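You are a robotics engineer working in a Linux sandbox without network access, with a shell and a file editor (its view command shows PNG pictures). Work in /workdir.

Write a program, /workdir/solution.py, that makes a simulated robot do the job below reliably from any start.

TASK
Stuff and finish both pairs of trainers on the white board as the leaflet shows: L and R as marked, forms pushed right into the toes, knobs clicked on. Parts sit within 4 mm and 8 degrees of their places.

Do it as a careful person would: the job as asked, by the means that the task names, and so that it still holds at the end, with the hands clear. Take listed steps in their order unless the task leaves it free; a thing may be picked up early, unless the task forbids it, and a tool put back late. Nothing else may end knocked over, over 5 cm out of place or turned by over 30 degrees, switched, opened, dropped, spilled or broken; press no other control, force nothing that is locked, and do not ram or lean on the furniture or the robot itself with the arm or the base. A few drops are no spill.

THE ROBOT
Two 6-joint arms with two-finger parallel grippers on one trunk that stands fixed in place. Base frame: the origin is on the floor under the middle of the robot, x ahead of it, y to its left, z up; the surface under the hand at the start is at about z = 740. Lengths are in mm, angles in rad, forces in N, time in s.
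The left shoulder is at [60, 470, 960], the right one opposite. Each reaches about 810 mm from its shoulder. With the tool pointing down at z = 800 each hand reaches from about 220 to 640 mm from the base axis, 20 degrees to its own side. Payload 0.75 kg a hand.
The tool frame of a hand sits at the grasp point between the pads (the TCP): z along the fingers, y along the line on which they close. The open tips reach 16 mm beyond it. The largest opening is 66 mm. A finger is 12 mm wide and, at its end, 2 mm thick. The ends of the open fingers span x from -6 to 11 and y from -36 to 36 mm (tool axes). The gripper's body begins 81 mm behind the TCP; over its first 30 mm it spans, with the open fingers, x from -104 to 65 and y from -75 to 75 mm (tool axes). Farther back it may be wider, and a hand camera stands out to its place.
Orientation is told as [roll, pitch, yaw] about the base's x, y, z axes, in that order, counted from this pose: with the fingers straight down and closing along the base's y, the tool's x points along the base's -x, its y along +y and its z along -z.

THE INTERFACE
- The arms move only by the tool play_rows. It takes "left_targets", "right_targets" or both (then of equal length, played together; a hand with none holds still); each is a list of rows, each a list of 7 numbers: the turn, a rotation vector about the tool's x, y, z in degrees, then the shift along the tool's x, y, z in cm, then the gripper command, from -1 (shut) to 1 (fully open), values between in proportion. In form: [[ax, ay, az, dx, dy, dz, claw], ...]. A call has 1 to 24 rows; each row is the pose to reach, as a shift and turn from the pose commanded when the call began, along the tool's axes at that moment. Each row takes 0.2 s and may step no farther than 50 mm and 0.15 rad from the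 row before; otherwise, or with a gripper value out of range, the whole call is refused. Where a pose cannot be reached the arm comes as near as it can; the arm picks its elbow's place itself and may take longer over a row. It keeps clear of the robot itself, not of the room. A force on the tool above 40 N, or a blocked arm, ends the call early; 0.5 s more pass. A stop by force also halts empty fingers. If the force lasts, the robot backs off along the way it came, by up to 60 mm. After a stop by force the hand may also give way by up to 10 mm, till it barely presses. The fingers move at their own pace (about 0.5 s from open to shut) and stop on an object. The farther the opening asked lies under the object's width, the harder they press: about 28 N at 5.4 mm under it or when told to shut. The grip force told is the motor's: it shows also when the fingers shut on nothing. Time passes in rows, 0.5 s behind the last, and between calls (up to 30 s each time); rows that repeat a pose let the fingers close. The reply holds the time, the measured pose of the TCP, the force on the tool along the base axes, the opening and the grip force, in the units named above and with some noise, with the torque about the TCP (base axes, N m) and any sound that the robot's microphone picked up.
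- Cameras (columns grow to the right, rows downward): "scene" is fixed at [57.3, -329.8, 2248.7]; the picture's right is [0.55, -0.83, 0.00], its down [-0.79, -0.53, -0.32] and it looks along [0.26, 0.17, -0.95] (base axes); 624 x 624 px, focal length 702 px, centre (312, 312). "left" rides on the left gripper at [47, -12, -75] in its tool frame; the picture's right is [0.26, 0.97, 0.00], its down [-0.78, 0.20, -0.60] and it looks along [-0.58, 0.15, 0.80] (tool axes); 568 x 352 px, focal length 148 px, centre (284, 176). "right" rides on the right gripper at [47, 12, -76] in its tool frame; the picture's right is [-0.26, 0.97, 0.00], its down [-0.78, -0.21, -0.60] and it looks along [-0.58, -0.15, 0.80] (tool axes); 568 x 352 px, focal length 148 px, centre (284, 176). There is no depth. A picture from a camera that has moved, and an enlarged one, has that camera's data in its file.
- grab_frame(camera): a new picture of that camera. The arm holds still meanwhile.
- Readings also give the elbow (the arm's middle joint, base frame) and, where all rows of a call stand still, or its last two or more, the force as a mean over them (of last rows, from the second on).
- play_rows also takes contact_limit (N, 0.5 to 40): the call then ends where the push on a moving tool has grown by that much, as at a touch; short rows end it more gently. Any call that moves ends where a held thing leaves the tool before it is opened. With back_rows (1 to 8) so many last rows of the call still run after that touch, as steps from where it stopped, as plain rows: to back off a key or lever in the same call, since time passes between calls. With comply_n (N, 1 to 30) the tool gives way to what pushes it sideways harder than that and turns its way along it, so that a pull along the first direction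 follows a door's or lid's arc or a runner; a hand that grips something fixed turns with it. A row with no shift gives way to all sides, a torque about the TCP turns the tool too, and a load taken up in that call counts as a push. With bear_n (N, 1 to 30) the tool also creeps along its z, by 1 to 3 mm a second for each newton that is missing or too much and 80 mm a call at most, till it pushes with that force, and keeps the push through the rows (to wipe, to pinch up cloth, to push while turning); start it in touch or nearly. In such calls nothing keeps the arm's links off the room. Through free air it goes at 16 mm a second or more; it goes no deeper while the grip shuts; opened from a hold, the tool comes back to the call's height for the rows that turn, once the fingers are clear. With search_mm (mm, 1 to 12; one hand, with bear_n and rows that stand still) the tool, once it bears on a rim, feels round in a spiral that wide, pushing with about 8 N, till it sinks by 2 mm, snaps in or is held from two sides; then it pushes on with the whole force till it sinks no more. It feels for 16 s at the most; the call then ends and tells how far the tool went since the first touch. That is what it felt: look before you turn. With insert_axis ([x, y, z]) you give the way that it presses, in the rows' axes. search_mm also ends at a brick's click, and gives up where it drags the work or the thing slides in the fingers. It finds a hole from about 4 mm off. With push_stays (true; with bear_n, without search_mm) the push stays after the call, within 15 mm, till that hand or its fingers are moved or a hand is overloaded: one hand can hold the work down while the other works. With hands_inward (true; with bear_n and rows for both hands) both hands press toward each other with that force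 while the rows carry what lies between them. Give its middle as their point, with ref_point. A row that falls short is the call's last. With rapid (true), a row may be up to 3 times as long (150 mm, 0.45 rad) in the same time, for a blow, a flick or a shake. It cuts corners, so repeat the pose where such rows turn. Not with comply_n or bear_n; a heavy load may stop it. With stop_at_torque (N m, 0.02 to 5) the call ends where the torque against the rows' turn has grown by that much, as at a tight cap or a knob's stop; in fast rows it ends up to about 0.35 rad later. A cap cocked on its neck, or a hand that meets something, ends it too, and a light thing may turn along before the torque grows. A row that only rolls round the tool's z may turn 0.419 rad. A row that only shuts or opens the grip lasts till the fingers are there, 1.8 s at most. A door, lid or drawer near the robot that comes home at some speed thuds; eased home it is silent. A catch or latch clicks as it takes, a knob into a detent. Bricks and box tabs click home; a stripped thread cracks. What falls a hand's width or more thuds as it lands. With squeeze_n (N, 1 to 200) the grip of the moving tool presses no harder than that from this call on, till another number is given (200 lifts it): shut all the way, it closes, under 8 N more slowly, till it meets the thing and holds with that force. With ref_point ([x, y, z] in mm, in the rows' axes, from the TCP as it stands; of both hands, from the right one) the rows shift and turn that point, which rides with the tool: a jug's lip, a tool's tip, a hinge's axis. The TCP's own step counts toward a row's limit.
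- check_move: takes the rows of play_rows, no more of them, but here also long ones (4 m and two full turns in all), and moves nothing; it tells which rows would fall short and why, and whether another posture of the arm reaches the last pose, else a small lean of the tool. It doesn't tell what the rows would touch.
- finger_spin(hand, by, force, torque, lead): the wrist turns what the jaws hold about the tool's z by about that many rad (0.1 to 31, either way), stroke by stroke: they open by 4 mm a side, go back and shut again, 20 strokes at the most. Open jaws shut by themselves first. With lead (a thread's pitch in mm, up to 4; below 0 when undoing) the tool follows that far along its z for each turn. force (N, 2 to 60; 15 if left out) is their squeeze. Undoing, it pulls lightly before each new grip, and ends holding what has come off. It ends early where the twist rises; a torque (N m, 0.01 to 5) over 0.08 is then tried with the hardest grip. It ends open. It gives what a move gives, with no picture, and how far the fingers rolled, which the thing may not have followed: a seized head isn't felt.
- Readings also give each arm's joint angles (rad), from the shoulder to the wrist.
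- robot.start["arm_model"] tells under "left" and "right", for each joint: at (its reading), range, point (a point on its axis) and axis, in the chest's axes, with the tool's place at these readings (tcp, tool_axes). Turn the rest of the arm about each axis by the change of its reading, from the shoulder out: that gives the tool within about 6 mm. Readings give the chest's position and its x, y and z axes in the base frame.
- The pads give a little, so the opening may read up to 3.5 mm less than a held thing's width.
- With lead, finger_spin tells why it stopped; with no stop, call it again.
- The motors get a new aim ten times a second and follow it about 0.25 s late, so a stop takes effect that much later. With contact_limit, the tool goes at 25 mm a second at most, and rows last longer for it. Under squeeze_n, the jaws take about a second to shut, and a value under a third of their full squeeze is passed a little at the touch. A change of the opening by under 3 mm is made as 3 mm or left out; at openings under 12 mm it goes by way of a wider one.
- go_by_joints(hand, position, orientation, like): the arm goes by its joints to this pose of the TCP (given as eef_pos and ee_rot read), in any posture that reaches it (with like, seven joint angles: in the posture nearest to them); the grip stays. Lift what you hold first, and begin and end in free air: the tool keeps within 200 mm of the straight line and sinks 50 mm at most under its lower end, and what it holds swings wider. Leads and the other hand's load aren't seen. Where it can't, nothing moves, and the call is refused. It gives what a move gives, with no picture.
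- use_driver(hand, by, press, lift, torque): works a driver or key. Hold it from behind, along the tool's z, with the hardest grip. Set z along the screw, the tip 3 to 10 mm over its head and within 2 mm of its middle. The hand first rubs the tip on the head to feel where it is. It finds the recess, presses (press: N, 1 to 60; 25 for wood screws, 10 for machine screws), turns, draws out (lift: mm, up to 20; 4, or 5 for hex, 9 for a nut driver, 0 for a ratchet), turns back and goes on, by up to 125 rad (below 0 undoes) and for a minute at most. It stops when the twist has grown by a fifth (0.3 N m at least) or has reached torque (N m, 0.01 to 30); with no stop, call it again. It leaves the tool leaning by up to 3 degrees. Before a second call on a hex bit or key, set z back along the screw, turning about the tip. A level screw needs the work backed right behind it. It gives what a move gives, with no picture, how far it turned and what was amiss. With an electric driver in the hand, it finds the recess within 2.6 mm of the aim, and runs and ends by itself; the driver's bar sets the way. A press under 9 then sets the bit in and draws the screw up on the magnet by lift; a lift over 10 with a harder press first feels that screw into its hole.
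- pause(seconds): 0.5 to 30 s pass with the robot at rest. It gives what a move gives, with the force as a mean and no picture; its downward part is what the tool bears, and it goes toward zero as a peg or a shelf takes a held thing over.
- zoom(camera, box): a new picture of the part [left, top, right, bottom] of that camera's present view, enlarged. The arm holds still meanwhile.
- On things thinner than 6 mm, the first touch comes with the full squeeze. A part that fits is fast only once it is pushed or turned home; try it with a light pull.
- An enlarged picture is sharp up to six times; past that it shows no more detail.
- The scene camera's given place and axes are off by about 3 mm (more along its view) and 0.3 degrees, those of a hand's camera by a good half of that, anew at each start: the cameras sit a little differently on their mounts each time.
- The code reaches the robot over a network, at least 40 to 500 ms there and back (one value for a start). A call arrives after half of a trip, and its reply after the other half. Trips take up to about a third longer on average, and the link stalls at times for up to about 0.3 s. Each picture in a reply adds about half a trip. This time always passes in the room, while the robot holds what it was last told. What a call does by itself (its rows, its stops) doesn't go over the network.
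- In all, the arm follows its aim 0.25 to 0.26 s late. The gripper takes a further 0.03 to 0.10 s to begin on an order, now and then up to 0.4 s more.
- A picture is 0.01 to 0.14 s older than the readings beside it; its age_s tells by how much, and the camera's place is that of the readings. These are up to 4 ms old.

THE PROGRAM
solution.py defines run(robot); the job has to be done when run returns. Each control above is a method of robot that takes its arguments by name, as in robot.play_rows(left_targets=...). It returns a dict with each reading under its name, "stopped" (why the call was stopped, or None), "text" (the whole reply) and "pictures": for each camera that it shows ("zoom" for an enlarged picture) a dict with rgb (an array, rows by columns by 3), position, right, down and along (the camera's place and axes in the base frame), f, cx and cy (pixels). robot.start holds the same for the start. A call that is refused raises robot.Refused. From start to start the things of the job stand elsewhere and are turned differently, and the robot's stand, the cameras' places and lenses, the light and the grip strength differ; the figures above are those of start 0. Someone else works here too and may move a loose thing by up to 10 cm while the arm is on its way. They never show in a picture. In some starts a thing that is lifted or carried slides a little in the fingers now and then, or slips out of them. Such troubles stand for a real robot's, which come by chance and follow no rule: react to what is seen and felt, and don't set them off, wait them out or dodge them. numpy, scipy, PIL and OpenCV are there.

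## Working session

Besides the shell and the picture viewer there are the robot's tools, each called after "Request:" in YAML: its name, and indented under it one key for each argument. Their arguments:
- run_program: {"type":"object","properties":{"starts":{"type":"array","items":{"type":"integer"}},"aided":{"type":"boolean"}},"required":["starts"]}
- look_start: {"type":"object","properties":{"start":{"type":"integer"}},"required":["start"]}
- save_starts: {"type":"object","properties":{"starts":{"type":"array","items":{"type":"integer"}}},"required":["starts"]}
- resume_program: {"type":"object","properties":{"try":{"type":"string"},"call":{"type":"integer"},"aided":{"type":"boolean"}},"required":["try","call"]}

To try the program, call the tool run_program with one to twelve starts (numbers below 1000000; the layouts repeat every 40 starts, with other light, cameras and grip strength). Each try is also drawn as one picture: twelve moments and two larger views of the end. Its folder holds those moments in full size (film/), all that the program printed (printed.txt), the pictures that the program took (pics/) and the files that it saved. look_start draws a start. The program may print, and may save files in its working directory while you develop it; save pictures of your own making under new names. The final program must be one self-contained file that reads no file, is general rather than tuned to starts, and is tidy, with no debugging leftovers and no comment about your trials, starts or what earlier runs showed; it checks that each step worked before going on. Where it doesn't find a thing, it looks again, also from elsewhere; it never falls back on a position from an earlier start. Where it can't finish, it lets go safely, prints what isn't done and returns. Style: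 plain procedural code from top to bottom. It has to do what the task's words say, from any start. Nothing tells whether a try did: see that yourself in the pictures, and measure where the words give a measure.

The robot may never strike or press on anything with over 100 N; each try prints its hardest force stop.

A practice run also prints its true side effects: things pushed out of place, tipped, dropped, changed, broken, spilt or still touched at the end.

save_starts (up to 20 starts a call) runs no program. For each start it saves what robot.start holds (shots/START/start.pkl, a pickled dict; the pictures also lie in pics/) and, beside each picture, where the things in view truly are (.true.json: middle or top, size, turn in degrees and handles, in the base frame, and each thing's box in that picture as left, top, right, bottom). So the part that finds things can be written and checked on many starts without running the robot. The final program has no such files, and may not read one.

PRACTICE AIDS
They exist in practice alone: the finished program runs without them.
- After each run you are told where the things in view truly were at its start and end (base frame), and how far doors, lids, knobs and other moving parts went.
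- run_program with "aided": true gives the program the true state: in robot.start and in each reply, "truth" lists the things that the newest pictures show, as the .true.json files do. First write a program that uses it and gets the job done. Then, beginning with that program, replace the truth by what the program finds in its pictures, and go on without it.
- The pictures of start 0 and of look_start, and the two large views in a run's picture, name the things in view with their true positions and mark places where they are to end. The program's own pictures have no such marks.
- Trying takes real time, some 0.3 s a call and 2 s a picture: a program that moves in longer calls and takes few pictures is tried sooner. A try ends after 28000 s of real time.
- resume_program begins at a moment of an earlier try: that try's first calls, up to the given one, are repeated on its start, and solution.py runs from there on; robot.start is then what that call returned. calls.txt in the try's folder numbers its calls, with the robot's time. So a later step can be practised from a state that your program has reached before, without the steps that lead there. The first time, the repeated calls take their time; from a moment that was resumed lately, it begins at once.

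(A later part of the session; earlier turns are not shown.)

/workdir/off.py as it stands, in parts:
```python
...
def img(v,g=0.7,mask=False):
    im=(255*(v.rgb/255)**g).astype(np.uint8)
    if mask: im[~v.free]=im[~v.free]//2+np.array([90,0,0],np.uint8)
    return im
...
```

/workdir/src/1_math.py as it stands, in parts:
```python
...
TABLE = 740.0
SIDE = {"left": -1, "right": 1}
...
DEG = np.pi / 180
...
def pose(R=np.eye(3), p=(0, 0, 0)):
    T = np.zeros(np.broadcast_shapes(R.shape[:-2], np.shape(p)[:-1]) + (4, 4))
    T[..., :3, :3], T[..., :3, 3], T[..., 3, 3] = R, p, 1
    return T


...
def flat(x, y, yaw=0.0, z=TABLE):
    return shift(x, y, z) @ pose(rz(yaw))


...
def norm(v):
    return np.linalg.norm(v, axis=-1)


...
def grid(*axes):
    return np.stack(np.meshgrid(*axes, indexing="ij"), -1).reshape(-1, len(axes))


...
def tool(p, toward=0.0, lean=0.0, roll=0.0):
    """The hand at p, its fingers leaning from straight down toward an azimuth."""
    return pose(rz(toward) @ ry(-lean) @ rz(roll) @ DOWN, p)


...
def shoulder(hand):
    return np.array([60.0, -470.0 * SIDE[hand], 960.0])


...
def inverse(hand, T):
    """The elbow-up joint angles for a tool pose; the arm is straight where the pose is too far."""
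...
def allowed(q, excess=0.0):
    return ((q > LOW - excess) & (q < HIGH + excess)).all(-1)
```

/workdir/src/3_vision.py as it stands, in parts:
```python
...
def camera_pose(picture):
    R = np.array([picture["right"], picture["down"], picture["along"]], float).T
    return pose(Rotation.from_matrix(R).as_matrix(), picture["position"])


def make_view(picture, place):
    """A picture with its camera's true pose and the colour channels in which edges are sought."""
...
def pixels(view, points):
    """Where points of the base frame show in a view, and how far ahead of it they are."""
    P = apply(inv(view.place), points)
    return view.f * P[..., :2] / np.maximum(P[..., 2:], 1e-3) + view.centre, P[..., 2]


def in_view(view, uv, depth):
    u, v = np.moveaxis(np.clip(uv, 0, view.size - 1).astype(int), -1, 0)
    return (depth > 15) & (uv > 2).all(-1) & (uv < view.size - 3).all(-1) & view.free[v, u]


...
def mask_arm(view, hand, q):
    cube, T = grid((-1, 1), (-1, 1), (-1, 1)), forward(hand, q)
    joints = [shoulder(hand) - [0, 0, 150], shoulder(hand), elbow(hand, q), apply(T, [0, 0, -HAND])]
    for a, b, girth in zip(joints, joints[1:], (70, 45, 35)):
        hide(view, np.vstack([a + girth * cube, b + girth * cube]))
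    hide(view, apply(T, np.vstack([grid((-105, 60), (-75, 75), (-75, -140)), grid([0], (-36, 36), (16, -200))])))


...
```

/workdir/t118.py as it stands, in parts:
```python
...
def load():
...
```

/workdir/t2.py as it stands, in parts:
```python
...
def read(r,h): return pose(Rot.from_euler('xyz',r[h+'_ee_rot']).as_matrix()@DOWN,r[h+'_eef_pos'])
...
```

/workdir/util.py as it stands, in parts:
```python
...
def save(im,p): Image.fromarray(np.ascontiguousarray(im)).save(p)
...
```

Request:
run_program:
  starts: [327,19,336,343,363,366,374,378,380,383,388,361]

```text
start 327: the program ran to its end; ended at 1674 s after 1057 calls; force stops 0; side effects: none; picture: runs/082_start327/film.png
truly, at the start (base frame, mm): small black trainer middle [478.0, -195.0, 787.0], turned -99.0 degrees; small shoe form middle [348.0, 574.0, 756.0], turned 51.0 degrees; small black trainer middle [584.0, 555.0, 787.0], turned 65.0 degrees; small shoe form middle [321.0, 329.0, 756.0], turned -10.0 degrees; small orange trainer middle [561.0, 364.0, 787.0], turned -117.0 degrees; small shoe form middle [294.0, -253.0, 756.0], turned 20.0 degrees; small orange trainer middle [673.0, -348.0, 787.0], turned -79.0 degrees; small shoe form middle [366.0, -401.0, 756.0], turned 96.0 degrees; black size ring middle [336.0, -19.0, 747.0], turned -1.0 degrees; orange size ring middle [287.0, 23.0, 747.0], turned 170.0 degrees; yellow lot card middle [300.0, -92.0, 782.0], turned 7.0 degrees; lacing knob middle [392.0, 290.0, 746.0], turned -94.0 degrees; lacing knob middle [343.0, 160.0, 746.0], turned 144.0 degrees; lacing knob middle [284.0, 146.0, 746.0], turned 138.0 degrees; lacing knob middle [345.0, 107.0, 746.0], turned -162.0 degrees; card stand middle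 [300.0, -92.0, 749.0], turned 7.0 degrees
truly, at the end (base frame, mm): small black trainer middle [489.0, 215.0, 795.0], turned -91.0 degrees; small shoe form middle [535.0, 216.0, 783.0], turned -91.0 degrees; small black trainer middle [489.0, 116.0, 795.0], turned -91.0 degrees; small shoe form middle [534.0, 114.0, 783.0], turned -94.0 degrees; small orange trainer middle [489.0, 16.0, 795.0], turned -90.0 degrees; small shoe form middle [535.0, 15.0, 783.0], turned -90.0 degrees; small orange trainer middle [492.0, -84.0, 795.0], turned -90.0 degrees; black size ring middle [377.0, 165.0, 763.0], turned 13.0 degrees; orange size ring middle [378.0, -35.0, 763.0], turned -116.0 degrees; yellow lot card middle [606.0, 66.0, 793.0], turned 90.0 degrees; lacing knob middle [531.0, 215.0, 822.0], turned -92.0 degrees; lacing knob middle [530.0, 114.0, 822.0], turned 142.0 degrees; lacing knob middle [533.0, -85.0, 822.0], turned 138.0 degrees; lacing knob middle [531.0, 16.0, 822.0], turned 153.0 degrees
truly, parts that move: small orange left trainer tongue turns from -40 (shut) to 75 (open) degrees: 0 at the start, -0.4 to 54.5 on the way, 0.3 at the end; small black left trainer tongue turns from -40 (shut) to 75 (open) degrees: 0 at the start, -11.2 to 56.7 on the way, 1.3 at the end; small black right trainer tongue turns from -40 (shut) to 75 (open) degrees: 0 at the start, -0.4 to 52.2 on the way, 0.8 at the end; small orange right trainer tongue turns from -40 (shut) to 75 (open) degrees: 0 at the start, -0.3 to 54.1 on the way, 1.7 at the end
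Trouble: the right arm was stopped: stopped in row 5 (right hand): the held thing left the tool; the commanded pose is now the measured one

start 19: the program ran to its end; ended at 1950 s after 1121 calls; force stops 0; side effects: none; picture: runs/082_start19/film.png
truly, at the start (base frame, mm): small black trainer middle [537.0, -195.0, 787.0], turned -96.0 degrees; small shoe form middle [336.0, 536.0, 756.0], turned 166.0 degrees; small black trainer middle [539.0, 534.0, 787.0], turned 77.0 degrees; small shoe form middle [316.0, 397.0, 756.0], turned -178.0 degrees; small orange trainer middle [505.0, 377.0, 787.0], turned -90.0 degrees; small shoe form middle [347.0, -194.0, 756.0], turned -53.0 degrees; small orange trainer middle [586.0, -404.0, 787.0], turned 103.0 degrees; small shoe form middle [371.0, -330.0, 756.0], turned 101.0 degrees; black size ring middle [310.0, 12.0, 747.0], turned -82.0 degrees; orange size ring middle [344.0, 63.0, 747.0], turned -100.0 degrees; yellow lot card middle [318.0, -53.0, 782.0], turned 0.0 degrees; lacing knob middle [335.0, 302.0, 746.0], turned -80.0 degrees; lacing knob middle [295.0, 228.0, 746.0], turned 1.0 degrees; lacing knob middle [325.0, 179.0, 746.0], turned -153.0 degrees; lacing knob middle [331.0, 117.0, 746.0], turned -123.0 degrees; small orange left trainer tongue middle [507.0, 377.0, 805.0], turned to 0.0 degrees (shut -40.0, open 75.0)
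truly, at the end (base frame, mm): small black trainer middle [491.0, 264.0, 795.0], turned -90.0 degrees; small shoe form middle [538.0, 265.0, 783.0], turned -92.0 degrees; small black trainer middle [490.0, 165.0, 795.0], turned -90.0 degrees; small shoe form middle [535.0, 167.0, 783.0], turned -94.0 degrees; small orange trainer middle [491.0, 65.0, 795.0], turned -90.0 degrees; small shoe form middle [537.0, 65.0, 783.0], turned -88.0 degrees; small orange trainer middle [489.0, -36.0, 795.0], turned -90.0 degrees; small shoe form middle [534.0, -35.0, 783.0], turned -89.0 degrees; black size ring middle [376.0, 215.0, 763.0], turned -81.0 degrees; orange size ring middle [377.0, 15.0, 763.0], turned -115.0 degrees; yellow lot card middle [609.0, 116.0, 793.0], turned 90.0 degrees; lacing knob middle [531.0, 164.0, 822.0], turned -75.0 degrees; lacing knob middle [532.0, 265.0, 822.0], turned 2.0 degrees; lacing knob middle [530.0, -36.0, 822.0], turned 104.0 degrees; lacing knob middle [532.0, 65.0, 822.0], turned 148.0 degrees; white wax crayon middle [451.0, -843.0, 747.0], turned -90.0 degrees
truly, parts that move: small orange left trainer tongue turns from -40 (shut) to 75 (open) degrees: 0 at the start, -0.3 to 54.2 on the way, 0.8 at the end; small black left trainer tongue turns from -40 (shut) to 75 (open) degrees: 0 at the start, -0.3 to 52.9 on the way, 0.9 at the end; small black right trainer tongue turns from -40 (shut) to 75 (open) degrees: 0 at the start, -0.3 to 54.4 on the way, 0.5 at the end; small orange right trainer tongue turns from -40 (shut) to 75 (open) degrees: 0 at the start, -0.3 to 54 on the way, 0.5 at the end

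start 336: the program ran to its end; ended at 2419 s after 1382 calls; force stops 0; side effects: none; picture: runs/082_start336/film.png
truly, at the start (base frame, mm): small black trainer middle [690.0, -251.0, 787.0], turned -99.0 degrees; small shoe form middle [434.0, 490.0, 756.0], turned -134.0 degrees; small black trainer middle [629.0, 483.0, 787.0], turned -141.0 degrees; small shoe form middle [414.0, 316.0, 756.0], turned 162.0 degrees; small orange trainer middle [587.0, 310.0, 787.0], turned -88.0 degrees; small shoe form middle [435.0, -254.0, 756.0], turned -5.0 degrees; small orange trainer middle [708.0, -416.0, 787.0], turned -71.0 degrees; small shoe form middle [458.0, -485.0, 756.0], turned 168.0 degrees; black size ring middle [433.0, 20.0, 747.0], turned 137.0 degrees; orange size ring middle [439.0, -51.0, 747.0], turned 152.0 degrees; yellow lot card middle [407.0, -115.0, 782.0], turned -17.0 degrees; lacing knob middle [390.0, 210.0, 746.0], turned 117.0 degrees; lacing knob middle [444.0, 164.0, 746.0], turned 15.0 degrees; lacing knob middle [432.0, 97.0, 746.0], turned -61.0 degrees; lacing knob middle [381.0, 24.0, 746.0], turned -91.0 degrees; card stand middle [407.0, -115.0, 749.0], turned -17.0 degrees
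truly, at the end (base frame, mm): small black trainer middle [590.0, 164.0, 795.0], turned -90.0 degrees; small shoe form middle [634.0, 163.0, 783.0], turned -89.0 degrees; small black trainer middle [592.0, 65.0, 795.0], turned -92.0 degrees; small shoe form middle [635.0, 62.0, 783.0], turned -93.0 degrees; small orange trainer middle [591.0, -36.0, 795.0], turned -90.0 degrees; small shoe form middle [637.0, -134.0, 783.0], turned -90.0 degrees; small orange trainer middle [592.0, -135.0, 795.0], turned -88.0 degrees; black size ring middle [476.0, 115.0, 763.0], turned 140.0 degrees; orange size ring middle [477.0, -85.0, 763.0], turned 166.0 degrees; yellow lot card middle [706.0, 15.0, 793.0], turned 90.0 degrees; lacing knob middle [633.0, 63.0, 822.0], turned -145.0 degrees; lacing knob middle [631.0, 164.0, 822.0], turned 14.0 degrees; lacing knob middle [633.0, -134.0, 822.0], turned -49.0 degrees; lacing knob middle [632.0, -36.0, 822.0], turned -80.0 degrees
truly, parts that move: small orange left trainer tongue turns from -40 (shut) to 75 (open) degrees: 0 at the start, -0.5 to 58.4 on the way, 0.4 at the end; small black left trainer tongue turns from -40 (shut) to 75 (open) degrees: 0 at the start, -1.1 to 54.1 on the way, 0.1 at the end; small black right trainer tongue turns from -40 (shut) to 75 (open) degrees: 0 at the start, -0.5 to 58.9 on the way, 0.4 at the end; small orange right trainer tongue turns from -40 (shut) to 75 (open) degrees: 0 at the start, -0.3 to 54.3 on the way, 0.6 at the end
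Trouble: the right arm was stopped: stopped in row 9 (right hand): the held thing left the tool; the commanded pose is now the measured one
Trouble: the orange L shoe is not where it was
Trouble: the left arm was stopped: stopped in row 4 (left hand): the held thing left the tool; the commanded pose is now the measured one

start 343: the program ran to its end; ended at 994 s after 626 calls; force stops 0; side effects: none; picture: runs/082_start343/film.png
truly, at the start (base frame, mm): small black trainer middle [557.0, -346.0, 787.0], turned -100.0 degrees; small shoe form middle [424.0, 423.0, 756.0], turned 76.0 degrees; small black trainer middle [639.0, 389.0, 787.0], turned 20.0 degrees; small shoe form middle [384.0, 306.0, 756.0], turned -53.0 degrees; small orange trainer middle [555.0, 179.0, 787.0], turned -81.0 degrees; small shoe form middle [356.0, -363.0, 756.0], turned 3.0 degrees; small orange trainer middle [608.0, -567.0, 787.0], turned 138.0 degrees; small shoe form middle [435.0, -506.0, 756.0], turned 8.0 degrees; black size ring middle [335.0, -207.0, 747.0], turned -73.0 degrees; orange size ring middle [384.0, -132.0, 747.0], turned -109.0 degrees; yellow lot card middle [365.0, -261.0, 782.0], turned 7.0 degrees; lacing knob middle [374.0, 104.0, 746.0], turned -58.0 degrees; lacing knob middle [369.0, 40.0, 746.0], turned -79.0 degrees; lacing knob middle [373.0, -20.0, 746.0], turned -101.0 degrees; lacing knob middle [388.0, -187.0, 746.0], turned 51.0 degrees; small black left trainer tongue middle [559.0, -346.0, 805.0], turned to 0.0 degrees (shut -40.0, open 75.0)
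truly, at the end (base frame, mm): small black trainer middle [548.0, 68.0, 795.0], turned -93.0 degrees; small shoe form middle [424.0, 423.0, 756.0], turned 76.0 degrees; small black trainer middle [539.0, -34.0, 795.0], turned -91.0 degrees; small shoe form middle [516.0, 63.0, 796.0], turned -157.0 degrees; small orange trainer middle [539.0, -136.0, 795.0], turned -89.0 degrees; small shoe form middle [356.0, -363.0, 756.0], turned 3.0 degrees; small orange trainer middle [539.0, -235.0, 795.0], turned -90.0 degrees; small shoe form middle [435.0, -506.0, 756.0], turned 8.0 degrees; black size ring middle [335.0, -207.0, 747.0], turned -73.0 degrees; orange size ring middle [384.0, -132.0, 747.0], turned -109.0 degrees; yellow lot card middle [365.0, -261.0, 782.0], turned 7.0 degrees; lacing knob middle [374.0, 104.0, 746.0], turned -58.0 degrees; lacing knob middle [369.0, 40.0, 746.0], turned -79.0 degrees; lacing knob middle [373.0, -20.0, 746.0], turned -101.0 degrees; lacing knob middle [388.0, -187.0, 746.0], turned 51.0 degrees
truly, parts that move: small black left trainer tongue turns from -40 (shut) to 75 (open) degrees: 0 at the start, 0 to 46.6 on the way, 21.3 at the end; small orange left trainer tongue turns from -40 (shut) to 75 (open) degrees: 0 at the start, -1.2 to 0.5 on the way, 0 at the end; small orange right trainer tongue turns from -40 (shut) to 75 (open) degrees: 0 at the start, 0 to 0.2 on the way, 0.2 at the end; small black right trainer tongue turns from -40 (shut) to 75 (open) degrees: 0 at the start, 0 to 0.4 on the way, 0.3 at the end
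Trouble: a pose is out of the left arm's reach
Trouble: the black L shoe is not where it was
Trouble: the black L shoe is not to be seen
Trouble: the black L shoe is not to be seen
Trouble: the black L shoe is not to be seen
Trouble: the black L shoe is not to be seen
Trouble: the black L shoe is not to be seen
FAILED at 8 a form in the toe of the black L trainer

start 363: the program ran to its end; ended at 2272 s after 1260 calls; force stops 0; side effects: none; picture: runs/082_start363/film.png
truly, at the start (base frame, mm): small black trainer middle [591.0, -303.0, 787.0], turned -63.0 degrees; small shoe form middle [494.0, 424.0, 756.0], turned 129.0 degrees; small black trainer middle [725.0, 436.0, 787.0], turned 48.0 degrees; small shoe form middle [472.0, 287.0, 756.0], turned -153.0 degrees; small orange trainer middle [657.0, 233.0, 787.0], turned 79.0 degrees; small shoe form middle [407.0, -296.0, 756.0], turned 19.0 degrees; small orange trainer middle [675.0, -515.0, 787.0], turned 101.0 degrees; small shoe form middle [410.0, -450.0, 756.0], turned 4.0 degrees; black size ring middle [423.0, -135.0, 747.0], turned -43.0 degrees; orange size ring middle [386.0, -80.0, 747.0], turned -86.0 degrees; yellow lot card middle [413.0, -195.0, 782.0], turned -5.0 degrees; lacing knob middle [422.0, 150.0, 746.0], turned -76.0 degrees; lacing knob middle [440.0, 64.0, 746.0], turned -53.0 degrees; lacing knob middle [379.0, 20.0, 746.0], turned 79.0 degrees; lacing knob middle [431.0, -21.0, 746.0], turned -30.0 degrees; small black left trainer tongue middle [592.0, -302.0, 805.0], turned to 0.0 degrees (shut -40.0, open 75.0)
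truly, at the end (base frame, mm): small black trainer middle [592.0, 115.0, 795.0], turned -90.0 degrees; small black trainer middle [591.0, 17.0, 795.0], turned -91.0 degrees; small shoe form middle [635.0, 116.0, 783.0], turned -89.0 degrees; small orange trainer middle [591.0, -86.0, 795.0], turned -88.0 degrees; small shoe form middle [636.0, -185.0, 783.0], turned -88.0 degrees; small orange trainer middle [590.0, -185.0, 795.0], turned -89.0 degrees; small shoe form middle [636.0, -84.0, 783.0], turned -88.0 degrees; black size ring middle [477.0, 65.0, 763.0], turned 0.0 degrees; orange size ring middle [476.0, -135.0, 763.0], turned -85.0 degrees; yellow lot card middle [706.0, -36.0, 793.0], turned 90.0 degrees; lacing knob middle [632.0, 15.0, 822.0], turned -179.0 degrees; lacing knob middle [633.0, 116.0, 822.0], turned -77.0 degrees; lacing knob middle [632.0, -185.0, 822.0], turned 76.0 degrees; lacing knob middle [632.0, -85.0, 822.0], turned -16.0 degrees
truly, parts that move: small black left trainer tongue turns from -40 (shut) to 75 (open) degrees: 0 at the start, -0.2 to 52.7 on the way, 0.2 at the end; small orange left trainer tongue turns from -40 (shut) to 75 (open) degrees: 0 at the start, -0.2 to 50.1 on the way, 0.5 at the end; small black right trainer tongue turns from -40 (shut) to 75 (open) degrees: 0 at the start, -0.7 to 59.3 on the way, 0.7 at the end; small orange right trainer tongue turns from -40 (shut) to 75 (open) degrees: 0 at the start, -2.9 to 53.6 on the way, 0.5 at the end

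start 366: the program ran to its end; ended at 1890 s after 1244 calls; force stops 0; side effects: none; picture: runs/082_start366/film.png
truly, at the start (base frame, mm): small black trainer middle [584.0, -252.0, 787.0], turned -90.0 degrees; small shoe form middle [455.0, 475.0, 756.0], turned -19.0 degrees; small black trainer middle [639.0, 444.0, 787.0], turned -107.0 degrees; small shoe form middle [420.0, 271.0, 756.0], turned 177.0 degrees; small orange trainer middle [586.0, 282.0, 787.0], turned -93.0 degrees; small shoe form middle [409.0, -289.0, 756.0], turned 1.0 degrees; small orange trainer middle [609.0, -479.0, 787.0], turned -120.0 degrees; small shoe form middle [422.0, -424.0, 756.0], turned -20.0 degrees; black size ring middle [398.0, -86.0, 747.0], turned 142.0 degrees; orange size ring middle [433.0, -30.0, 747.0], turned -113.0 degrees; yellow lot card middle [401.0, -145.0, 782.0], turned 0.0 degrees; lacing knob middle [412.0, 177.0, 746.0], turned -155.0 degrees; lacing knob middle [402.0, 128.0, 746.0], turned -93.0 degrees; lacing knob middle [429.0, 73.0, 746.0], turned -141.0 degrees; lacing knob middle [404.0, 23.0, 746.0], turned -97.0 degrees; small black left trainer tongue middle [586.0, -251.0, 805.0], turned to 0.0 degrees (shut -40.0, open 75.0)
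truly, at the end (base frame, mm): small black trainer middle [591.0, 166.0, 795.0], turned -92.0 degrees; small shoe form middle [636.0, 67.0, 783.0], turned -90.0 degrees; small black trainer middle [590.0, 67.0, 795.0], turned -92.0 degrees; small shoe form middle [638.0, 165.0, 783.0], turned -90.0 degrees; small orange trainer middle [591.0, -35.0, 795.0], turned -91.0 degrees; small shoe form middle [635.0, -135.0, 783.0], turned -88.0 degrees; small orange trainer middle [590.0, -136.0, 795.0], turned -88.0 degrees; small shoe form middle [637.0, -37.0, 783.0], turned -90.0 degrees; black size ring middle [477.0, 114.0, 763.0], turned 173.0 degrees; orange size ring middle [477.0, -85.0, 763.0], turned -112.0 degrees; yellow lot card middle [706.0, 21.0, 798.0], turned 90.0 degrees; lacing knob middle [632.0, 66.0, 822.0], turned 93.0 degrees; lacing knob middle [632.0, -36.0, 822.0], turned -98.0 degrees; lacing knob middle [632.0, 165.0, 822.0], turned 162.0 degrees; lacing knob middle [631.0, -136.0, 822.0], turned -100.0 degrees
truly, parts that move: small black left trainer tongue turns from -40 (shut) to 75 (open) degrees: 0 at the start, -1.2 to 52.8 on the way, 0.7 at the end; small orange left trainer tongue turns from -40 (shut) to 75 (open) degrees: 0 at the start, -5.3 to 55.1 on the way, 0.7 at the end; small black right trainer tongue turns from -40 (shut) to 75 (open) degrees: 0 at the start, -0.4 to 56.8 on the way, 0.6 at the end; small orange right trainer tongue turns from -40 (shut) to 75 (open) degrees: 0 at the start, -2.3 to 54.3 on the way, 0.6 at the end
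Trouble: something keeps the hand from the orange L shoe
Trouble: no grip and no way are free
Trouble: no grip and no way are free
Trouble: no grip and no way are free
Trouble: no grip and no way are free
Trouble: no grip and no way are free
Trouble: no grip and no way are free
Trouble: no grip and no way are free
FAILED at 43 the card in its slot

start 374: the program ran to its end; ended at 2053 s after 1256 calls; force stops 0; side effects: none; picture: runs/082_start374/film.png
truly, at the start (base frame, mm): small black trainer middle [598.0, -252.0, 787.0], turned -81.0 degrees; small shoe form middle [382.0, 423.0, 756.0], turned 54.0 degrees; small black trainer middle [576.0, 479.0, 787.0], turned 34.0 degrees; small shoe form middle [448.0, 284.0, 756.0], turned 161.0 degrees; small orange trainer middle [663.0, 273.0, 787.0], turned 98.0 degrees; small shoe form middle [435.0, -261.0, 756.0], turned -2.0 degrees; small orange trainer middle [618.0, -413.0, 787.0], turned -68.0 degrees; small shoe form middle [402.0, -432.0, 756.0], turned -4.0 degrees; black size ring middle [432.0, -73.0, 747.0], turned 63.0 degrees; orange size ring middle [367.0, -90.0, 747.0], turned 46.0 degrees; yellow lot card middle [418.0, -153.0, 782.0], turned 0.0 degrees; lacing knob middle [404.0, 187.0, 746.0], turned -23.0 degrees; lacing knob middle [445.0, 117.0, 746.0], turned -78.0 degrees; lacing knob middle [412.0, 67.0, 746.0], turned -154.0 degrees; lacing knob middle [404.0, -16.0, 746.0], turned -70.0 degrees; card stand middle [418.0, -153.0, 749.0], turned 0.0 degrees
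truly, at the end (base frame, mm): small black trainer middle [589.0, 165.0, 795.0], turned -91.0 degrees; small shoe form middle [633.0, 165.0, 783.0], turned -91.0 degrees; small black trainer middle [590.0, 65.0, 795.0], turned -91.0 degrees; small shoe form middle [634.0, 64.0, 783.0], turned -90.0 degrees; small orange trainer middle [590.0, -36.0, 795.0], turned -90.0 degrees; small shoe form middle [634.0, -133.0, 783.0], turned -88.0 degrees; small orange trainer middle [589.0, -135.0, 795.0], turned -90.0 degrees; small shoe form middle [635.0, -35.0, 783.0], turned -87.0 degrees; black size ring middle [477.0, 114.0, 763.0], turned 77.0 degrees; orange size ring middle [477.0, -85.0, 763.0], turned 48.0 degrees; yellow lot card middle [706.0, 14.0, 793.0], turned 90.0 degrees; lacing knob middle [632.0, 64.0, 822.0], turned -79.0 degrees; lacing knob middle [630.0, 165.0, 822.0], turned -123.0 degrees; lacing knob middle [630.0, -135.0, 822.0], turned -158.0 degrees; lacing knob middle [631.0, -35.0, 822.0], turned -43.0 degrees
truly, parts that move: small orange left trainer tongue turns from -40 (shut) to 75 (open) degrees: 0 at the start, -0.7 to 59.4 on the way, 0.5 at the end; small black left trainer tongue turns from -40 (shut) to 75 (open) degrees: 0 at the start, -0.3 to 54.1 on the way, 0.3 at the end; small black right trainer tongue turns from -40 (shut) to 75 (open) degrees: 0 at the start, -0.3 to 54.7 on the way, 0.4 at the end; small orange right trainer tongue turns from -40 (shut) to 75 (open) degrees: 0 at the start, -0.2 to 54 on the way, 0.8 at the end

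start 378: the program ran to its end; ended at 2155 s after 1436 calls; force stops 0; side effects: none; picture: runs/082_start378/film.png
truly, at the start (base frame, mm): small black trainer middle [606.0, -330.0, 787.0], turned -85.0 degrees; small shoe form middle [409.0, 402.0, 756.0], turned -6.0 degrees; small black trainer middle [617.0, 422.0, 787.0], turned 173.0 degrees; small shoe form middle [423.0, 249.0, 756.0], turned 176.0 degrees; small orange trainer middle [587.0, 236.0, 787.0], turned -97.0 degrees; small shoe form middle [409.0, -315.0, 756.0], turned 0.0 degrees; small orange trainer middle [602.0, -488.0, 787.0], turned 73.0 degrees; small shoe form middle [406.0, -453.0, 756.0], turned 49.0 degrees; black size ring middle [378.0, -123.0, 747.0], turned -177.0 degrees; orange size ring middle [434.0, -84.0, 747.0], turned -72.0 degrees; yellow lot card middle [426.0, -186.0, 782.0], turned -3.0 degrees; lacing knob middle [424.0, 149.0, 746.0], turned -121.0 degrees; lacing knob middle [442.0, 39.0, 746.0], turned -110.0 degrees; lacing knob middle [382.0, 77.0, 746.0], turned 136.0 degrees; lacing knob middle [388.0, 16.0, 746.0], turned -34.0 degrees; small black left trainer tongue middle [608.0, -329.0, 805.0], turned to 0.0 degrees (shut -40.0, open 75.0)
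truly, at the end (base frame, mm): small black trainer middle [591.0, 113.0, 795.0], turned -90.0 degrees; small shoe form middle [637.0, 113.0, 783.0], turned -92.0 degrees; small black trainer middle [591.0, 17.0, 795.0], turned -92.0 degrees; small shoe form middle [637.0, 15.0, 783.0], turned -94.0 degrees; small orange trainer middle [591.0, -86.0, 795.0], turned -89.0 degrees; small shoe form middle [635.0, -86.0, 783.0], turned -90.0 degrees; small orange trainer middle [591.0, -185.0, 795.0], turned -88.0 degrees; black size ring middle [476.0, 64.0, 763.0], turned -87.0 degrees; orange size ring middle [477.0, -134.0, 763.0], turned -87.0 degrees; yellow lot card middle [708.0, -36.0, 794.0], turned 90.0 degrees; lacing knob middle [633.0, 113.0, 822.0], turned 149.0 degrees; lacing knob middle [632.0, 15.0, 822.0], turned -152.0 degrees; lacing knob middle [632.0, -85.0, 822.0], turned 144.0 degrees; lacing knob middle [632.0, -184.0, 822.0], turned -20.0 degrees
truly, parts that move: small black left trainer tongue turns from -40 (shut) to 75 (open) degrees: 0 at the start, -1.2 to 45.5 on the way, 0.3 at the end; small orange left trainer tongue turns from -40 (shut) to 75 (open) degrees: 0 at the start, -0.7 to 62.4 on the way, 0.6 at the end; small black right trainer tongue turns from -40 (shut) to 75 (open) degrees: 0 at the start, -0.3 to 54.1 on the way, 0.8 at the end; small orange right trainer tongue turns from -40 (shut) to 75 (open) degrees: 0 at the start, -0.5 to 57.6 on the way, 0.2 at the end
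Trouble: the orange L shoe is not where it was

start 380: the program ran to its end; ended at 1918 s after 1124 calls; force stops 0; side effects: none; picture: runs/082_start380/film.png
truly, at the start (base frame, mm): small black trainer middle [631.0, -221.0, 787.0], turned -84.0 degrees; small shoe form middle [367.0, 506.0, 756.0], turned 173.0 degrees; small black trainer middle [577.0, 545.0, 787.0], turned 128.0 degrees; small shoe form middle [363.0, 368.0, 756.0], turned 60.0 degrees; small orange trainer middle [581.0, 344.0, 787.0], turned -102.0 degrees; small shoe form middle [400.0, -203.0, 756.0], turned 18.0 degrees; small orange trainer middle [576.0, -401.0, 787.0], turned 140.0 degrees; small shoe form middle [378.0, -364.0, 756.0], turned 16.0 degrees; black size ring middle [330.0, 63.0, 747.0], turned -15.0 degrees; orange size ring middle [314.0, 120.0, 747.0], turned 29.0 degrees; yellow lot card middle [367.0, -75.0, 782.0], turned -29.0 degrees; lacing knob middle [349.0, 243.0, 746.0], turned 170.0 degrees; lacing knob middle [409.0, 280.0, 746.0], turned -79.0 degrees; lacing knob middle [366.0, 139.0, 746.0], turned -85.0 degrees; lacing knob middle [393.0, 87.0, 746.0], turned 38.0 degrees; card stand middle [367.0, -75.0, 749.0], turned -29.0 degrees
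truly, at the end (base frame, mm): small black trainer middle [541.0, 216.0, 795.0], turned -91.0 degrees; small shoe form middle [587.0, 215.0, 783.0], turned -87.0 degrees; small black trainer middle [540.0, 115.0, 795.0], turned -89.0 degrees; small shoe form middle [586.0, 116.0, 783.0], turned -92.0 degrees; small orange trainer middle [540.0, 14.0, 795.0], turned -90.0 degrees; small shoe form middle [586.0, -87.0, 783.0], turned -87.0 degrees; small orange trainer middle [541.0, -86.0, 795.0], turned -88.0 degrees; small shoe form middle [585.0, 15.0, 783.0], turned -88.0 degrees; black size ring middle [427.0, 164.0, 763.0], turned -14.0 degrees; orange size ring middle [427.0, -34.0, 763.0], turned -66.0 degrees; yellow lot card middle [656.0, 65.0, 793.0], turned 90.0 degrees; lacing knob middle [582.0, 216.0, 822.0], turned -116.0 degrees; lacing knob middle [582.0, 115.0, 822.0], turned -63.0 degrees; lacing knob middle [582.0, -86.0, 822.0], turned -87.0 degrees; lacing knob middle [581.0, 15.0, 822.0], turned -4.0 degrees
truly, parts that move: small orange left trainer tongue turns from -40 (shut) to 75 (open) degrees: 0 at the start, -1.3 to 63.3 on the way, 2.3 at the end; small black left trainer tongue turns from -40 (shut) to 75 (open) degrees: 0 at the start, -5.2 to 55.8 on the way, 1.3 at the end; small black right trainer tongue turns from -40 (shut) to 75 (open) degrees: 0 at the start, -0.4 to 55.8 on the way, 1 at the end; small orange right trainer tongue turns from -40 (shut) to 75 (open) degrees: 0 at the start, -0.7 to 59.4 on the way, 0.5 at the end
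Trouble: the form is not where it was
Trouble: the form is not where it was

start 383: the program ran to its end; ended at 1836 s after 1045 calls; force stops 0; side effects: none; picture: runs/082_start383/film.png
truly, at the start (base frame, mm): small black trainer middle [557.0, -346.0, 787.0], turned -100.0 degrees; small shoe form middle [424.0, 423.0, 756.0], turned 76.0 degrees; small black trainer middle [639.0, 389.0, 787.0], turned 20.0 degrees; small shoe form middle [384.0, 306.0, 756.0], turned -53.0 degrees; small orange trainer middle [555.0, 179.0, 787.0], turned -81.0 degrees; small shoe form middle [356.0, -363.0, 756.0], turned 3.0 degrees; small orange trainer middle [608.0, -567.0, 787.0], turned 138.0 degrees; small shoe form middle [435.0, -506.0, 756.0], turned 8.0 degrees; black size ring middle [335.0, -207.0, 747.0], turned -73.0 degrees; orange size ring middle [384.0, -132.0, 747.0], turned -109.0 degrees; yellow lot card middle [365.0, -261.0, 782.0], turned 7.0 degrees; lacing knob middle [374.0, 104.0, 746.0], turned -58.0 degrees; lacing knob middle [369.0, 40.0, 746.0], turned -79.0 degrees; lacing knob middle [373.0, -20.0, 746.0], turned -101.0 degrees; lacing knob middle [388.0, -187.0, 746.0], turned 51.0 degrees; small black left trainer tongue middle [559.0, -346.0, 805.0], turned to 0.0 degrees (shut -40.0, open 75.0)
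truly, at the end (base frame, mm): small black trainer middle [540.0, 64.0, 795.0], turned -91.0 degrees; small shoe form middle [587.0, -35.0, 783.0], turned -87.0 degrees; small black trainer middle [540.0, -36.0, 795.0], turned -89.0 degrees; small shoe form middle [585.0, 63.0, 783.0], turned -94.0 degrees; small orange trainer middle [540.0, -135.0, 795.0], turned -91.0 degrees; small shoe form middle [584.0, -235.0, 783.0], turned -91.0 degrees; small orange trainer middle [540.0, -234.0, 795.0], turned -91.0 degrees; small shoe form middle [584.0, -135.0, 783.0], turned -88.0 degrees; black size ring middle [427.0, 15.0, 763.0], turned 16.0 degrees; orange size ring middle [426.0, -185.0, 763.0], turned -124.0 degrees; yellow lot card middle [656.0, -85.0, 793.0], turned -90.0 degrees; lacing knob middle [581.0, -35.0, 822.0], turned -61.0 degrees; lacing knob middle [581.0, -135.0, 822.0], turned -80.0 degrees; lacing knob middle [582.0, 64.0, 822.0], turned -102.0 degrees; lacing knob middle [581.0, -235.0, 822.0], turned -129.0 degrees
truly, parts that move: small black left trainer tongue turns from -40 (shut) to 75 (open) degrees: 0 at the start, -0.2 to 47.6 on the way, 0.7 at the end; small orange left trainer tongue turns from -40 (shut) to 75 (open) degrees: 0 at the start, -0.3 to 54.3 on the way, 0.8 at the end; small orange right trainer tongue turns from -40 (shut) to 75 (open) degrees: 0 at the start, -0.5 to 52.6 on the way, 0.8 at the end; small black right trainer tongue turns from -40 (shut) to 75 (open) degrees: 0 at the start, -1 to 61 on the way, 0.5 at the end

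start 388: the program ran to its end; ended at 1986 s after 1340 calls; force stops 0; side effects: none; picture: runs/082_start388/film.png
truly, at the start (base frame, mm): small black trainer middle [572.0, -306.0, 787.0], turned -79.0 degrees; small shoe form middle [387.0, 421.0, 756.0], turned 154.0 degrees; small black trainer middle [662.0, 426.0, 787.0], turned 148.0 degrees; small shoe form middle [371.0, 220.0, 756.0], turned 175.0 degrees; small orange trainer middle [557.0, 231.0, 787.0], turned -82.0 degrees; small shoe form middle [371.0, -313.0, 756.0], turned 21.0 degrees; small orange trainer middle [515.0, -508.0, 787.0], turned 19.0 degrees; small shoe form middle [374.0, -534.0, 756.0], turned -28.0 degrees; black size ring middle [380.0, -47.0, 747.0], turned 6.0 degrees; orange size ring middle [374.0, -113.0, 747.0], turned 153.0 degrees; yellow lot card middle [364.0, -206.0, 782.0], turned 8.0 degrees; lacing knob middle [358.0, 135.0, 746.0], turned -90.0 degrees; lacing knob middle [382.0, 88.0, 746.0], turned 177.0 degrees; lacing knob middle [390.0, 24.0, 746.0], turned -141.0 degrees; lacing knob middle [322.0, -100.0, 746.0], turned -151.0 degrees; small black left trainer tongue middle [574.0, -305.0, 805.0], turned to 0.0 degrees (shut -40.0, open 75.0)
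truly, at the end (base frame, mm): small black trainer middle [540.0, 115.0, 795.0], turned -91.0 degrees; small shoe form middle [584.0, 15.0, 783.0], turned -93.0 degrees; small black trainer middle [540.0, 16.0, 795.0], turned -91.0 degrees; small shoe form middle [585.0, 114.0, 783.0], turned -93.0 degrees; small orange trainer middle [541.0, -87.0, 795.0], turned -90.0 degrees; small shoe form middle [586.0, -184.0, 783.0], turned -90.0 degrees; small orange trainer middle [540.0, -185.0, 795.0], turned -89.0 degrees; black size ring middle [427.0, 66.0, 763.0], turned 21.0 degrees; orange size ring middle [426.0, -136.0, 763.0], turned 137.0 degrees; yellow lot card middle [657.0, -36.0, 794.0], turned 90.0 degrees; lacing knob middle [581.0, 15.0, 822.0], turned -160.0 degrees; lacing knob middle [581.0, 115.0, 822.0], turned 106.0 degrees; lacing knob middle [581.0, -185.0, 822.0], turned -142.0 degrees; lacing knob middle [582.0, -86.0, 822.0], turned 89.0 degrees
truly, parts that move: small black left trainer tongue turns from -40 (shut) to 75 (open) degrees: 0 at the start, -0.9 to 54.2 on the way, 1.2 at the end; small orange left trainer tongue turns from -40 (shut) to 75 (open) degrees: 0 at the start, -0.3 to 54.4 on the way, 0.4 at the end; small orange right trainer tongue turns from -40 (shut) to 75 (open) degrees: 0 at the start, -0.4 to 54.5 on the way, 0.9 at the end; small black right trainer tongue turns from -40 (shut) to 75 (open) degrees: 0 at the start, -13 to 53.7 on the way, 0.4 at the end

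start 361: the program ran to its end; ended at 123 s after 86 calls; force stops 0; side effects: none; picture: runs/082_start361/film.png
truly, at the start (base frame, mm): small black trainer middle [491.0, -329.0, 787.0], turned -92.0 degrees; small shoe form middle [285.0, 421.0, 756.0], turned -172.0 degrees; small black trainer middle [460.0, 386.0, 787.0], turned -85.0 degrees; small shoe form middle [289.0, 219.0, 756.0], turned 11.0 degrees; small orange trainer middle [469.0, 241.0, 787.0], turned -85.0 degrees; small shoe form middle [315.0, -292.0, 756.0], turned 7.0 degrees; small orange trainer middle [577.0, -501.0, 787.0], turned 61.0 degrees; small shoe form middle [293.0, -433.0, 756.0], turned 121.0 degrees; black size ring middle [229.0, -149.0, 747.0], turned -90.0 degrees; orange size ring middle [225.0, -286.0, 747.0], turned 106.0 degrees; yellow lot card middle [268.0, -203.0, 782.0], turned 0.0 degrees; lacing knob middle [258.0, 135.0, 746.0], turned -90.0 degrees; lacing knob middle [244.0, 63.0, 746.0], turned 14.0 degrees; lacing knob middle [271.0, -43.0, 746.0], turned 27.0 degrees; lacing knob middle [235.0, -103.0, 746.0], turned 8.0 degrees; card stand middle [268.0, -203.0, 749.0], turned 0.0 degrees
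truly, at the end (base frame, mm): small black trainer middle [491.0, -329.0, 787.0], turned -92.0 degrees; small shoe form middle [285.0, 421.0, 756.0], turned -172.0 degrees; small black trainer middle [460.0, 386.0, 787.0], turned -85.0 degrees; small shoe form middle [289.0, 219.0, 756.0], turned 11.0 degrees; small orange trainer middle [469.0, 241.0, 787.0], turned -85.0 degrees; small shoe form middle [315.0, -292.0, 756.0], turned 7.0 degrees; small orange trainer middle [577.0, -501.0, 787.0], turned 61.0 degrees; small shoe form middle [293.0, -433.0, 756.0], turned 121.0 degrees; black size ring middle [229.0, -149.0, 747.0], turned -90.0 degrees; orange size ring middle [225.0, -286.0, 747.0], turned 106.0 degrees; yellow lot card middle [268.0, -203.0, 782.0], turned 0.0 degrees; lacing knob middle [258.0, 135.0, 746.0], turned -90.0 degrees; lacing knob middle [244.0, 63.0, 746.0], turned 14.0 degrees; lacing knob middle [271.0, -43.0, 746.0], turned 27.0 degrees; lacing knob middle [235.0, -103.0, 746.0], turned 8.0 degrees; white arch shank middle [313.0, 1010.0, 745.0], turned 0.0 degrees
truly, parts that move: small black left trainer tongue turns from -40 (shut) to 75 (open) degrees: 0 at the start, 0 to 0 on the way, 0 at the end; small orange left trainer tongue turns from -40 (shut) to 75 (open) degrees: 0 at the start, 0 to 0 on the way, 0 at the end
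Trouble: the board is not to be seen
Trouble: the board is not to be seen
Trouble: the board is not to be seen
Trouble: the board is not to be seen
Trouble: the board is not to be seen
Trouble: the board is not to be seen
Trouble: the board is not to be seen
```

```bash
cd /workdir; cat runs/082_start361/pics/000_scene.json; echo; head -3 runs/082_start361/log.txt; ls runs/082_start361/pics | grep png | head -12 | tr '\n' ' '; python3 -c "
from PIL import Image
import glob
fs=sorted(glob.glob('runs/082_start361/pics/*.png'))[3:7]
ims=[Image.open(n).convert('RGB') for n in fs]; print(fs)
W=Image.new('RGB',(1248,1248))
for i,im in enumerate(ims): W.paste(im,((i%2)*624,(i//2)*624))
W.save('w/a.png')"
```

```text
{"position": [-184.3, 678.6, 1556.5], "right": [-0.8171, -0.5765, 0.0], "down": [-0.3795, 0.5378, -0.7528], "along": [0.4341, -0.6151, -0.6582], "f": 598.1, "cx": 312.0, "cy": 312.0, "age_s": 0.071}
[0] STEP 0 get_ready () cpu 0
[14] Trouble: the board is not to be seen
[26] Trouble: the board is not to be seen
000_left.png 000_right.png 000_scene.png 004_scene.png 005_zoom.png 007_left.png 010_zoom.png 011_zoom.png 013_right.png 016_zoom.png 017_zoom.png 018_scene.png ['runs/082_start361/pics/004_scene.png', 'runs/082_start361/pics/005_zoom.png', 'runs/082_start361/pics/007_left.png', 'runs/082_start361/pics/010_zoom.png']
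```

View /workdir/w/a.png

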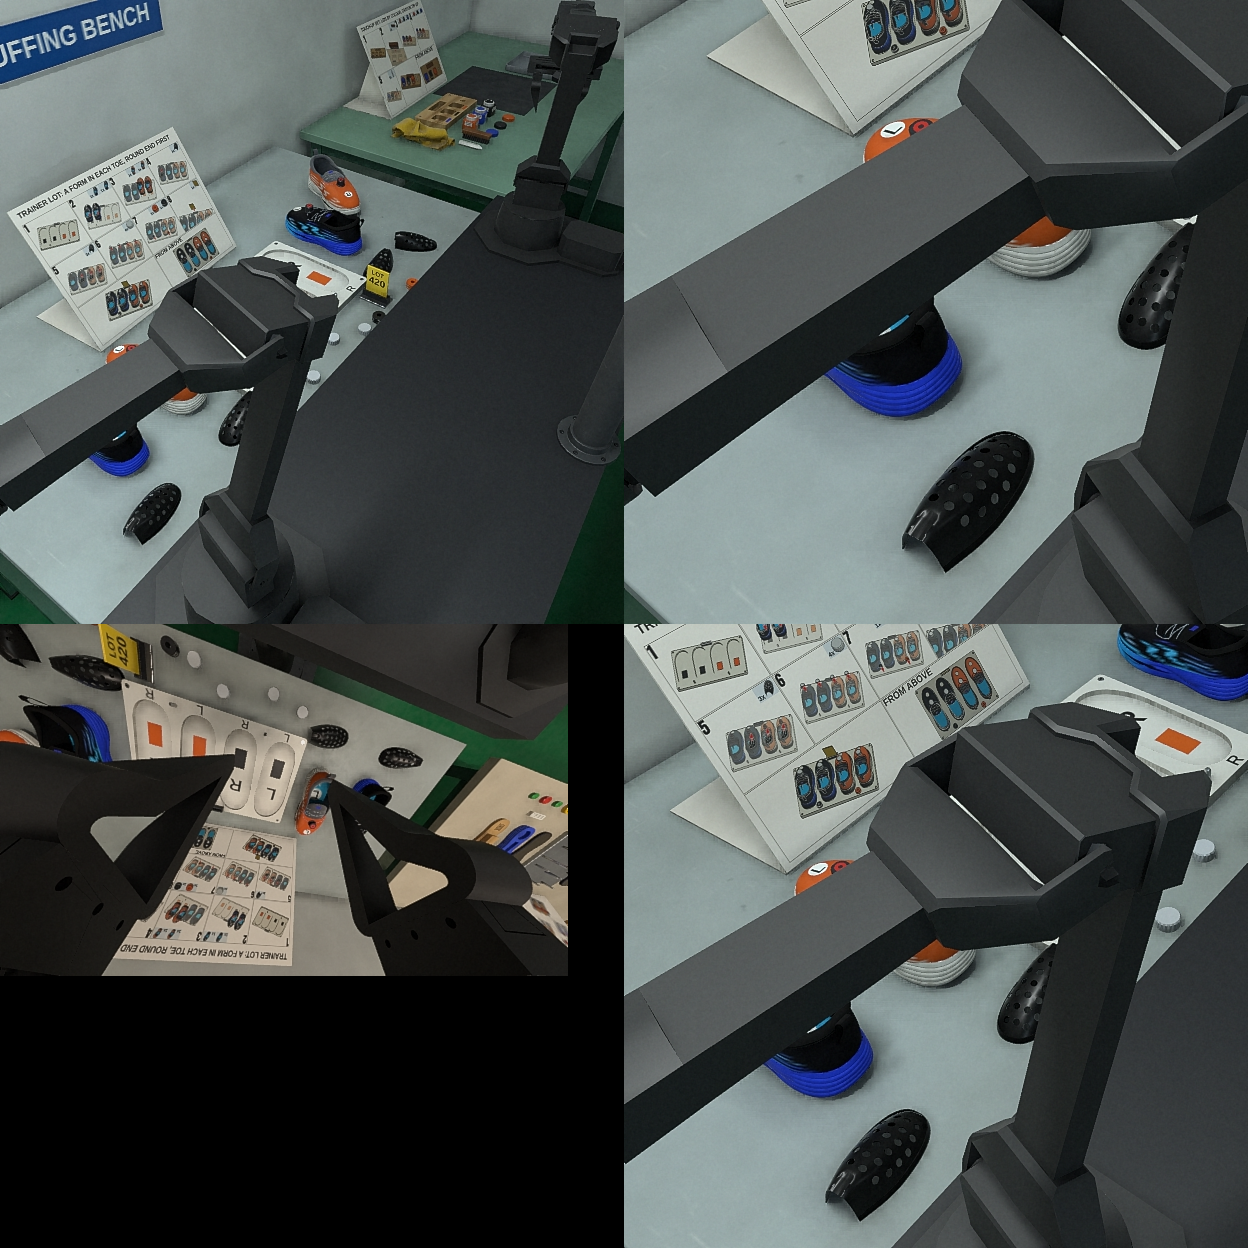

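```bash
cd /workdir; cat > t125.py <<'E'
exec(open('/workdir/off.py').read())
from PIL import Image
seen=pickle.load(open('w/scenes.pkl','rb'))
d=json.load(open('runs/082_start361/pics/000_scene.json')); seen[361]=d
def bes(hand,way,out,z=1020): return inverse(hand, flat(*shoulder(hand)[:2], -way * SIDE[hand], z) @ tool((out, 0, 0)))
v=make_view(dict(d,rgb=np.array(Image.open('runs/082_start361/pics/004_scene.png').convert('RGB'))),camera_pose(d))
for h in SIDE: mask_arm(v,h,bes(h,1.3,260))
Image.fromarray(img(v,1,True)).save('w/a.png')
P=np.array([s['position'] for s in seen.values()]); A=np.array([s['along'] for s in seen.values()])
T=P+A*((TABLE-P[:,2])/A[:,2])[:,None]; print('target',T.min(0),T.max(0)); D=P-T
az=np.degrees(np.arctan2(D[:,1],-D[:,0])); el=np.degrees(np.arcsin(-A[:,2])); print('az',np.sort(az)[[0,1,2,-3,-2,-1]],'el',np.sort(el)[[0,1,2,3,-1]],'dist',np.sort(norm(D))[[0,1,2,-1]])
C=[(w,o) for w in (1.3,1.9,2.4) for o in (260,400,520)]
print(C,[bool(allowed(bes('left',*c))) for c in C])
brd=grid(np.arange(320,700,20),np.arange(-280,301,20),[TABLE])
def hid(p,t):
    a=(t-p)/norm(t-p); r=np.cross(a,[0,0,1]); r/=norm(r); dn=np.cross(a,r)
    v=SimpleNamespace(place=pose(np.array([r,dn,a]).T,p),f=100,centre=np.array([100,100.]),size=np.array([200,200])); out=[]
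    for c in C:
        v.free=np.ones((200,200),bool); mask_arm(v,'left',bes('left',*c)); out.append(1-in_view(v,*pixels(v,brd)).mean())
    return np.array(out)
for s in (361,327,19,219,20,1): print(s,hid(np.array(seen[s]['position']),np.array([520,0,740.])))
t=np.array([520,50,740.])
for dist in (1200,1500,1900):
  for el in (25,32,40,48,56):
    print(dist,el,' '.join('%.1f/%.1f(%d)'%(h[0],h.min(),h.argmin()) for az in range(10,81,10) for h in [hid(t+dist*np.array([-np.cos(az*DEG)*np.cos(el*DEG),np.sin(az*DEG)*np.cos(el*DEG),np.sin(el*DEG)]),t)]))
print([(round(a),round(e)) for a,e in zip(az if 0 else np.degrees(np.arctan2(D[:,1],-D[:,0])),np.degrees(np.arcsin(-A[:,2]))) if e<50])
E
python3 t125.py
```

```text
target [ 326.76 -153.04  740.  ] [663.34 127.54 740.  ]
az [-72.71 -64.52 -63.2   81.85  81.93  82.24] el [25.94 32.5  34.28 34.5  81.53] dist [1079.31 1110.39 1137.9  2062.56]
[(1.3, 260), (1.3, 400), (1.3, 520), (1.9, 260), (1.9, 400), (1.9, 520), (2.4, 260), (2.4, 400), (2.4, 520)] [True, True, True, True, True, True, True, True, True]
361 [0.94 0.18 0.   0.84 0.18 0.   0.71 0.16 0.  ]
327 [1.   0.63 0.59 0.02 0.02 0.02 0.02 0.02 0.02]
19 [0.29 0.37 0.05 0.   0.   0.   0.   0.   0.  ]
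219 [0.24 0.15 0.   0.18 0.04 0.   0.2  0.   0.  ]
20 [0.13 0.21 0.03 0.   0.   0.   0.   0.   0.  ]
1 [0.02 0.   0.   0.03 0.   0.   0.02 0.   0.  ]
1200 25 0.0/0.0(0) 0.0/0.0(0) 0.2/0.2(1) 0.7/0.6(2) 0.7/0.6(8) 1.0/0.0(3) 0.4/0.0(3) 0.0/0.0(0)
1200 32 0.0/0.0(0) 0.0/0.0(0) 0.2/0.0(1) 0.7/0.1(5) 0.7/0.1(8) 1.0/0.0(3) 0.0/0.0(0) 0.0/0.0(0)
1200 40 0.0/0.0(0) 0.0/0.0(0) 0.2/0.0(1) 0.9/0.0(2) 0.7/0.0(2) 0.0/0.0(2) 0.0/0.0(0) 0.0/0.0(0)
1200 48 0.0/0.0(0) 0.0/0.0(0) 0.0/0.0(1) 0.1/0.0(1) 0.0/0.0(0) 0.0/0.0(0) 0.0/0.0(0) 0.0/0.0(0)
1200 56 0.0/0.0(0) 0.0/0.0(0) 0.0/0.0(0) 0.0/0.0(0) 0.0/0.0(0) 0.0/0.0(0) 0.0/0.0(0) 0.0/0.0(0)
1500 25 0.0/0.0(0) 0.0/0.0(0) 0.3/0.3(1) 0.7/0.6(1) 0.8/0.6(8) 1.0/0.1(7) 0.4/0.0(3) 0.0/0.0(0)
1500 32 0.0/0.0(0) 0.0/0.0(0) 0.2/0.1(2) 0.6/0.2(8) 0.8/0.1(8) 0.9/0.0(5) 0.1/0.0(3) 0.0/0.0(0)
1500 40 0.0/0.0(0) 0.0/0.0(0) 0.3/0.0(1) 0.7/0.0(2) 0.7/0.0(5) 0.2/0.0(4) 0.0/0.0(0) 0.0/0.0(0)
1500 48 0.0/0.0(0) 0.0/0.0(0) 0.1/0.0(1) 0.2/0.0(1) 0.0/0.0(2) 0.0/0.0(0) 0.0/0.0(0) 0.0/0.0(0)
1500 56 0.0/0.0(0) 0.0/0.0(0) 0.0/0.0(0) 0.0/0.0(0) 0.0/0.0(0) 0.0/0.0(0) 0.0/0.0(0) 0.0/0.0(0)
1900 25 0.0/0.0(0) 0.0/0.0(0) 0.3/0.3(1) 0.6/0.5(1) 0.8/0.6(8) 1.0/0.1(8) 0.4/0.0(3) 0.0/0.0(0)
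1900 32 0.0/0.0(0) 0.0/0.0(1) 0.3/0.1(5) 0.5/0.2(8) 0.9/0.1(8) 0.8/0.0(8) 0.2/0.0(3) 0.0/0.0(0)
1900 40 0.0/0.0(0) 0.0/0.0(1) 0.3/0.0(2) 0.6/0.0(2) 0.6/0.0(8) 0.2/0.0(5) 0.0/0.0(0) 0.0/0.0(0)
1900 48 0.0/0.0(0) 0.0/0.0(0) 0.1/0.0(1) 0.2/0.0(2) 0.1/0.0(2) 0.0/0.0(0) 0.0/0.0(0) 0.0/0.0(0)
1900 56 0.0/0.0(0) 0.0/0.0(0) 0.0/0.0(1) 0.0/0.0(1) 0.0/0.0(0) 0.0/0.0(0) 0.0/0.0(0) 0.0/0.0(0)
[(82, 35), (82, 41), (74, 34), (65, 38), (60, 34), (52, 45), (73, 42), (82, 44), (63, 26), (75, 44), (70, 36), (68, 50), (70, 33), (-58, 50), (72, 38), (78, 48), (61, 39), (64, 38), (63, 39), (55, 41)]
```

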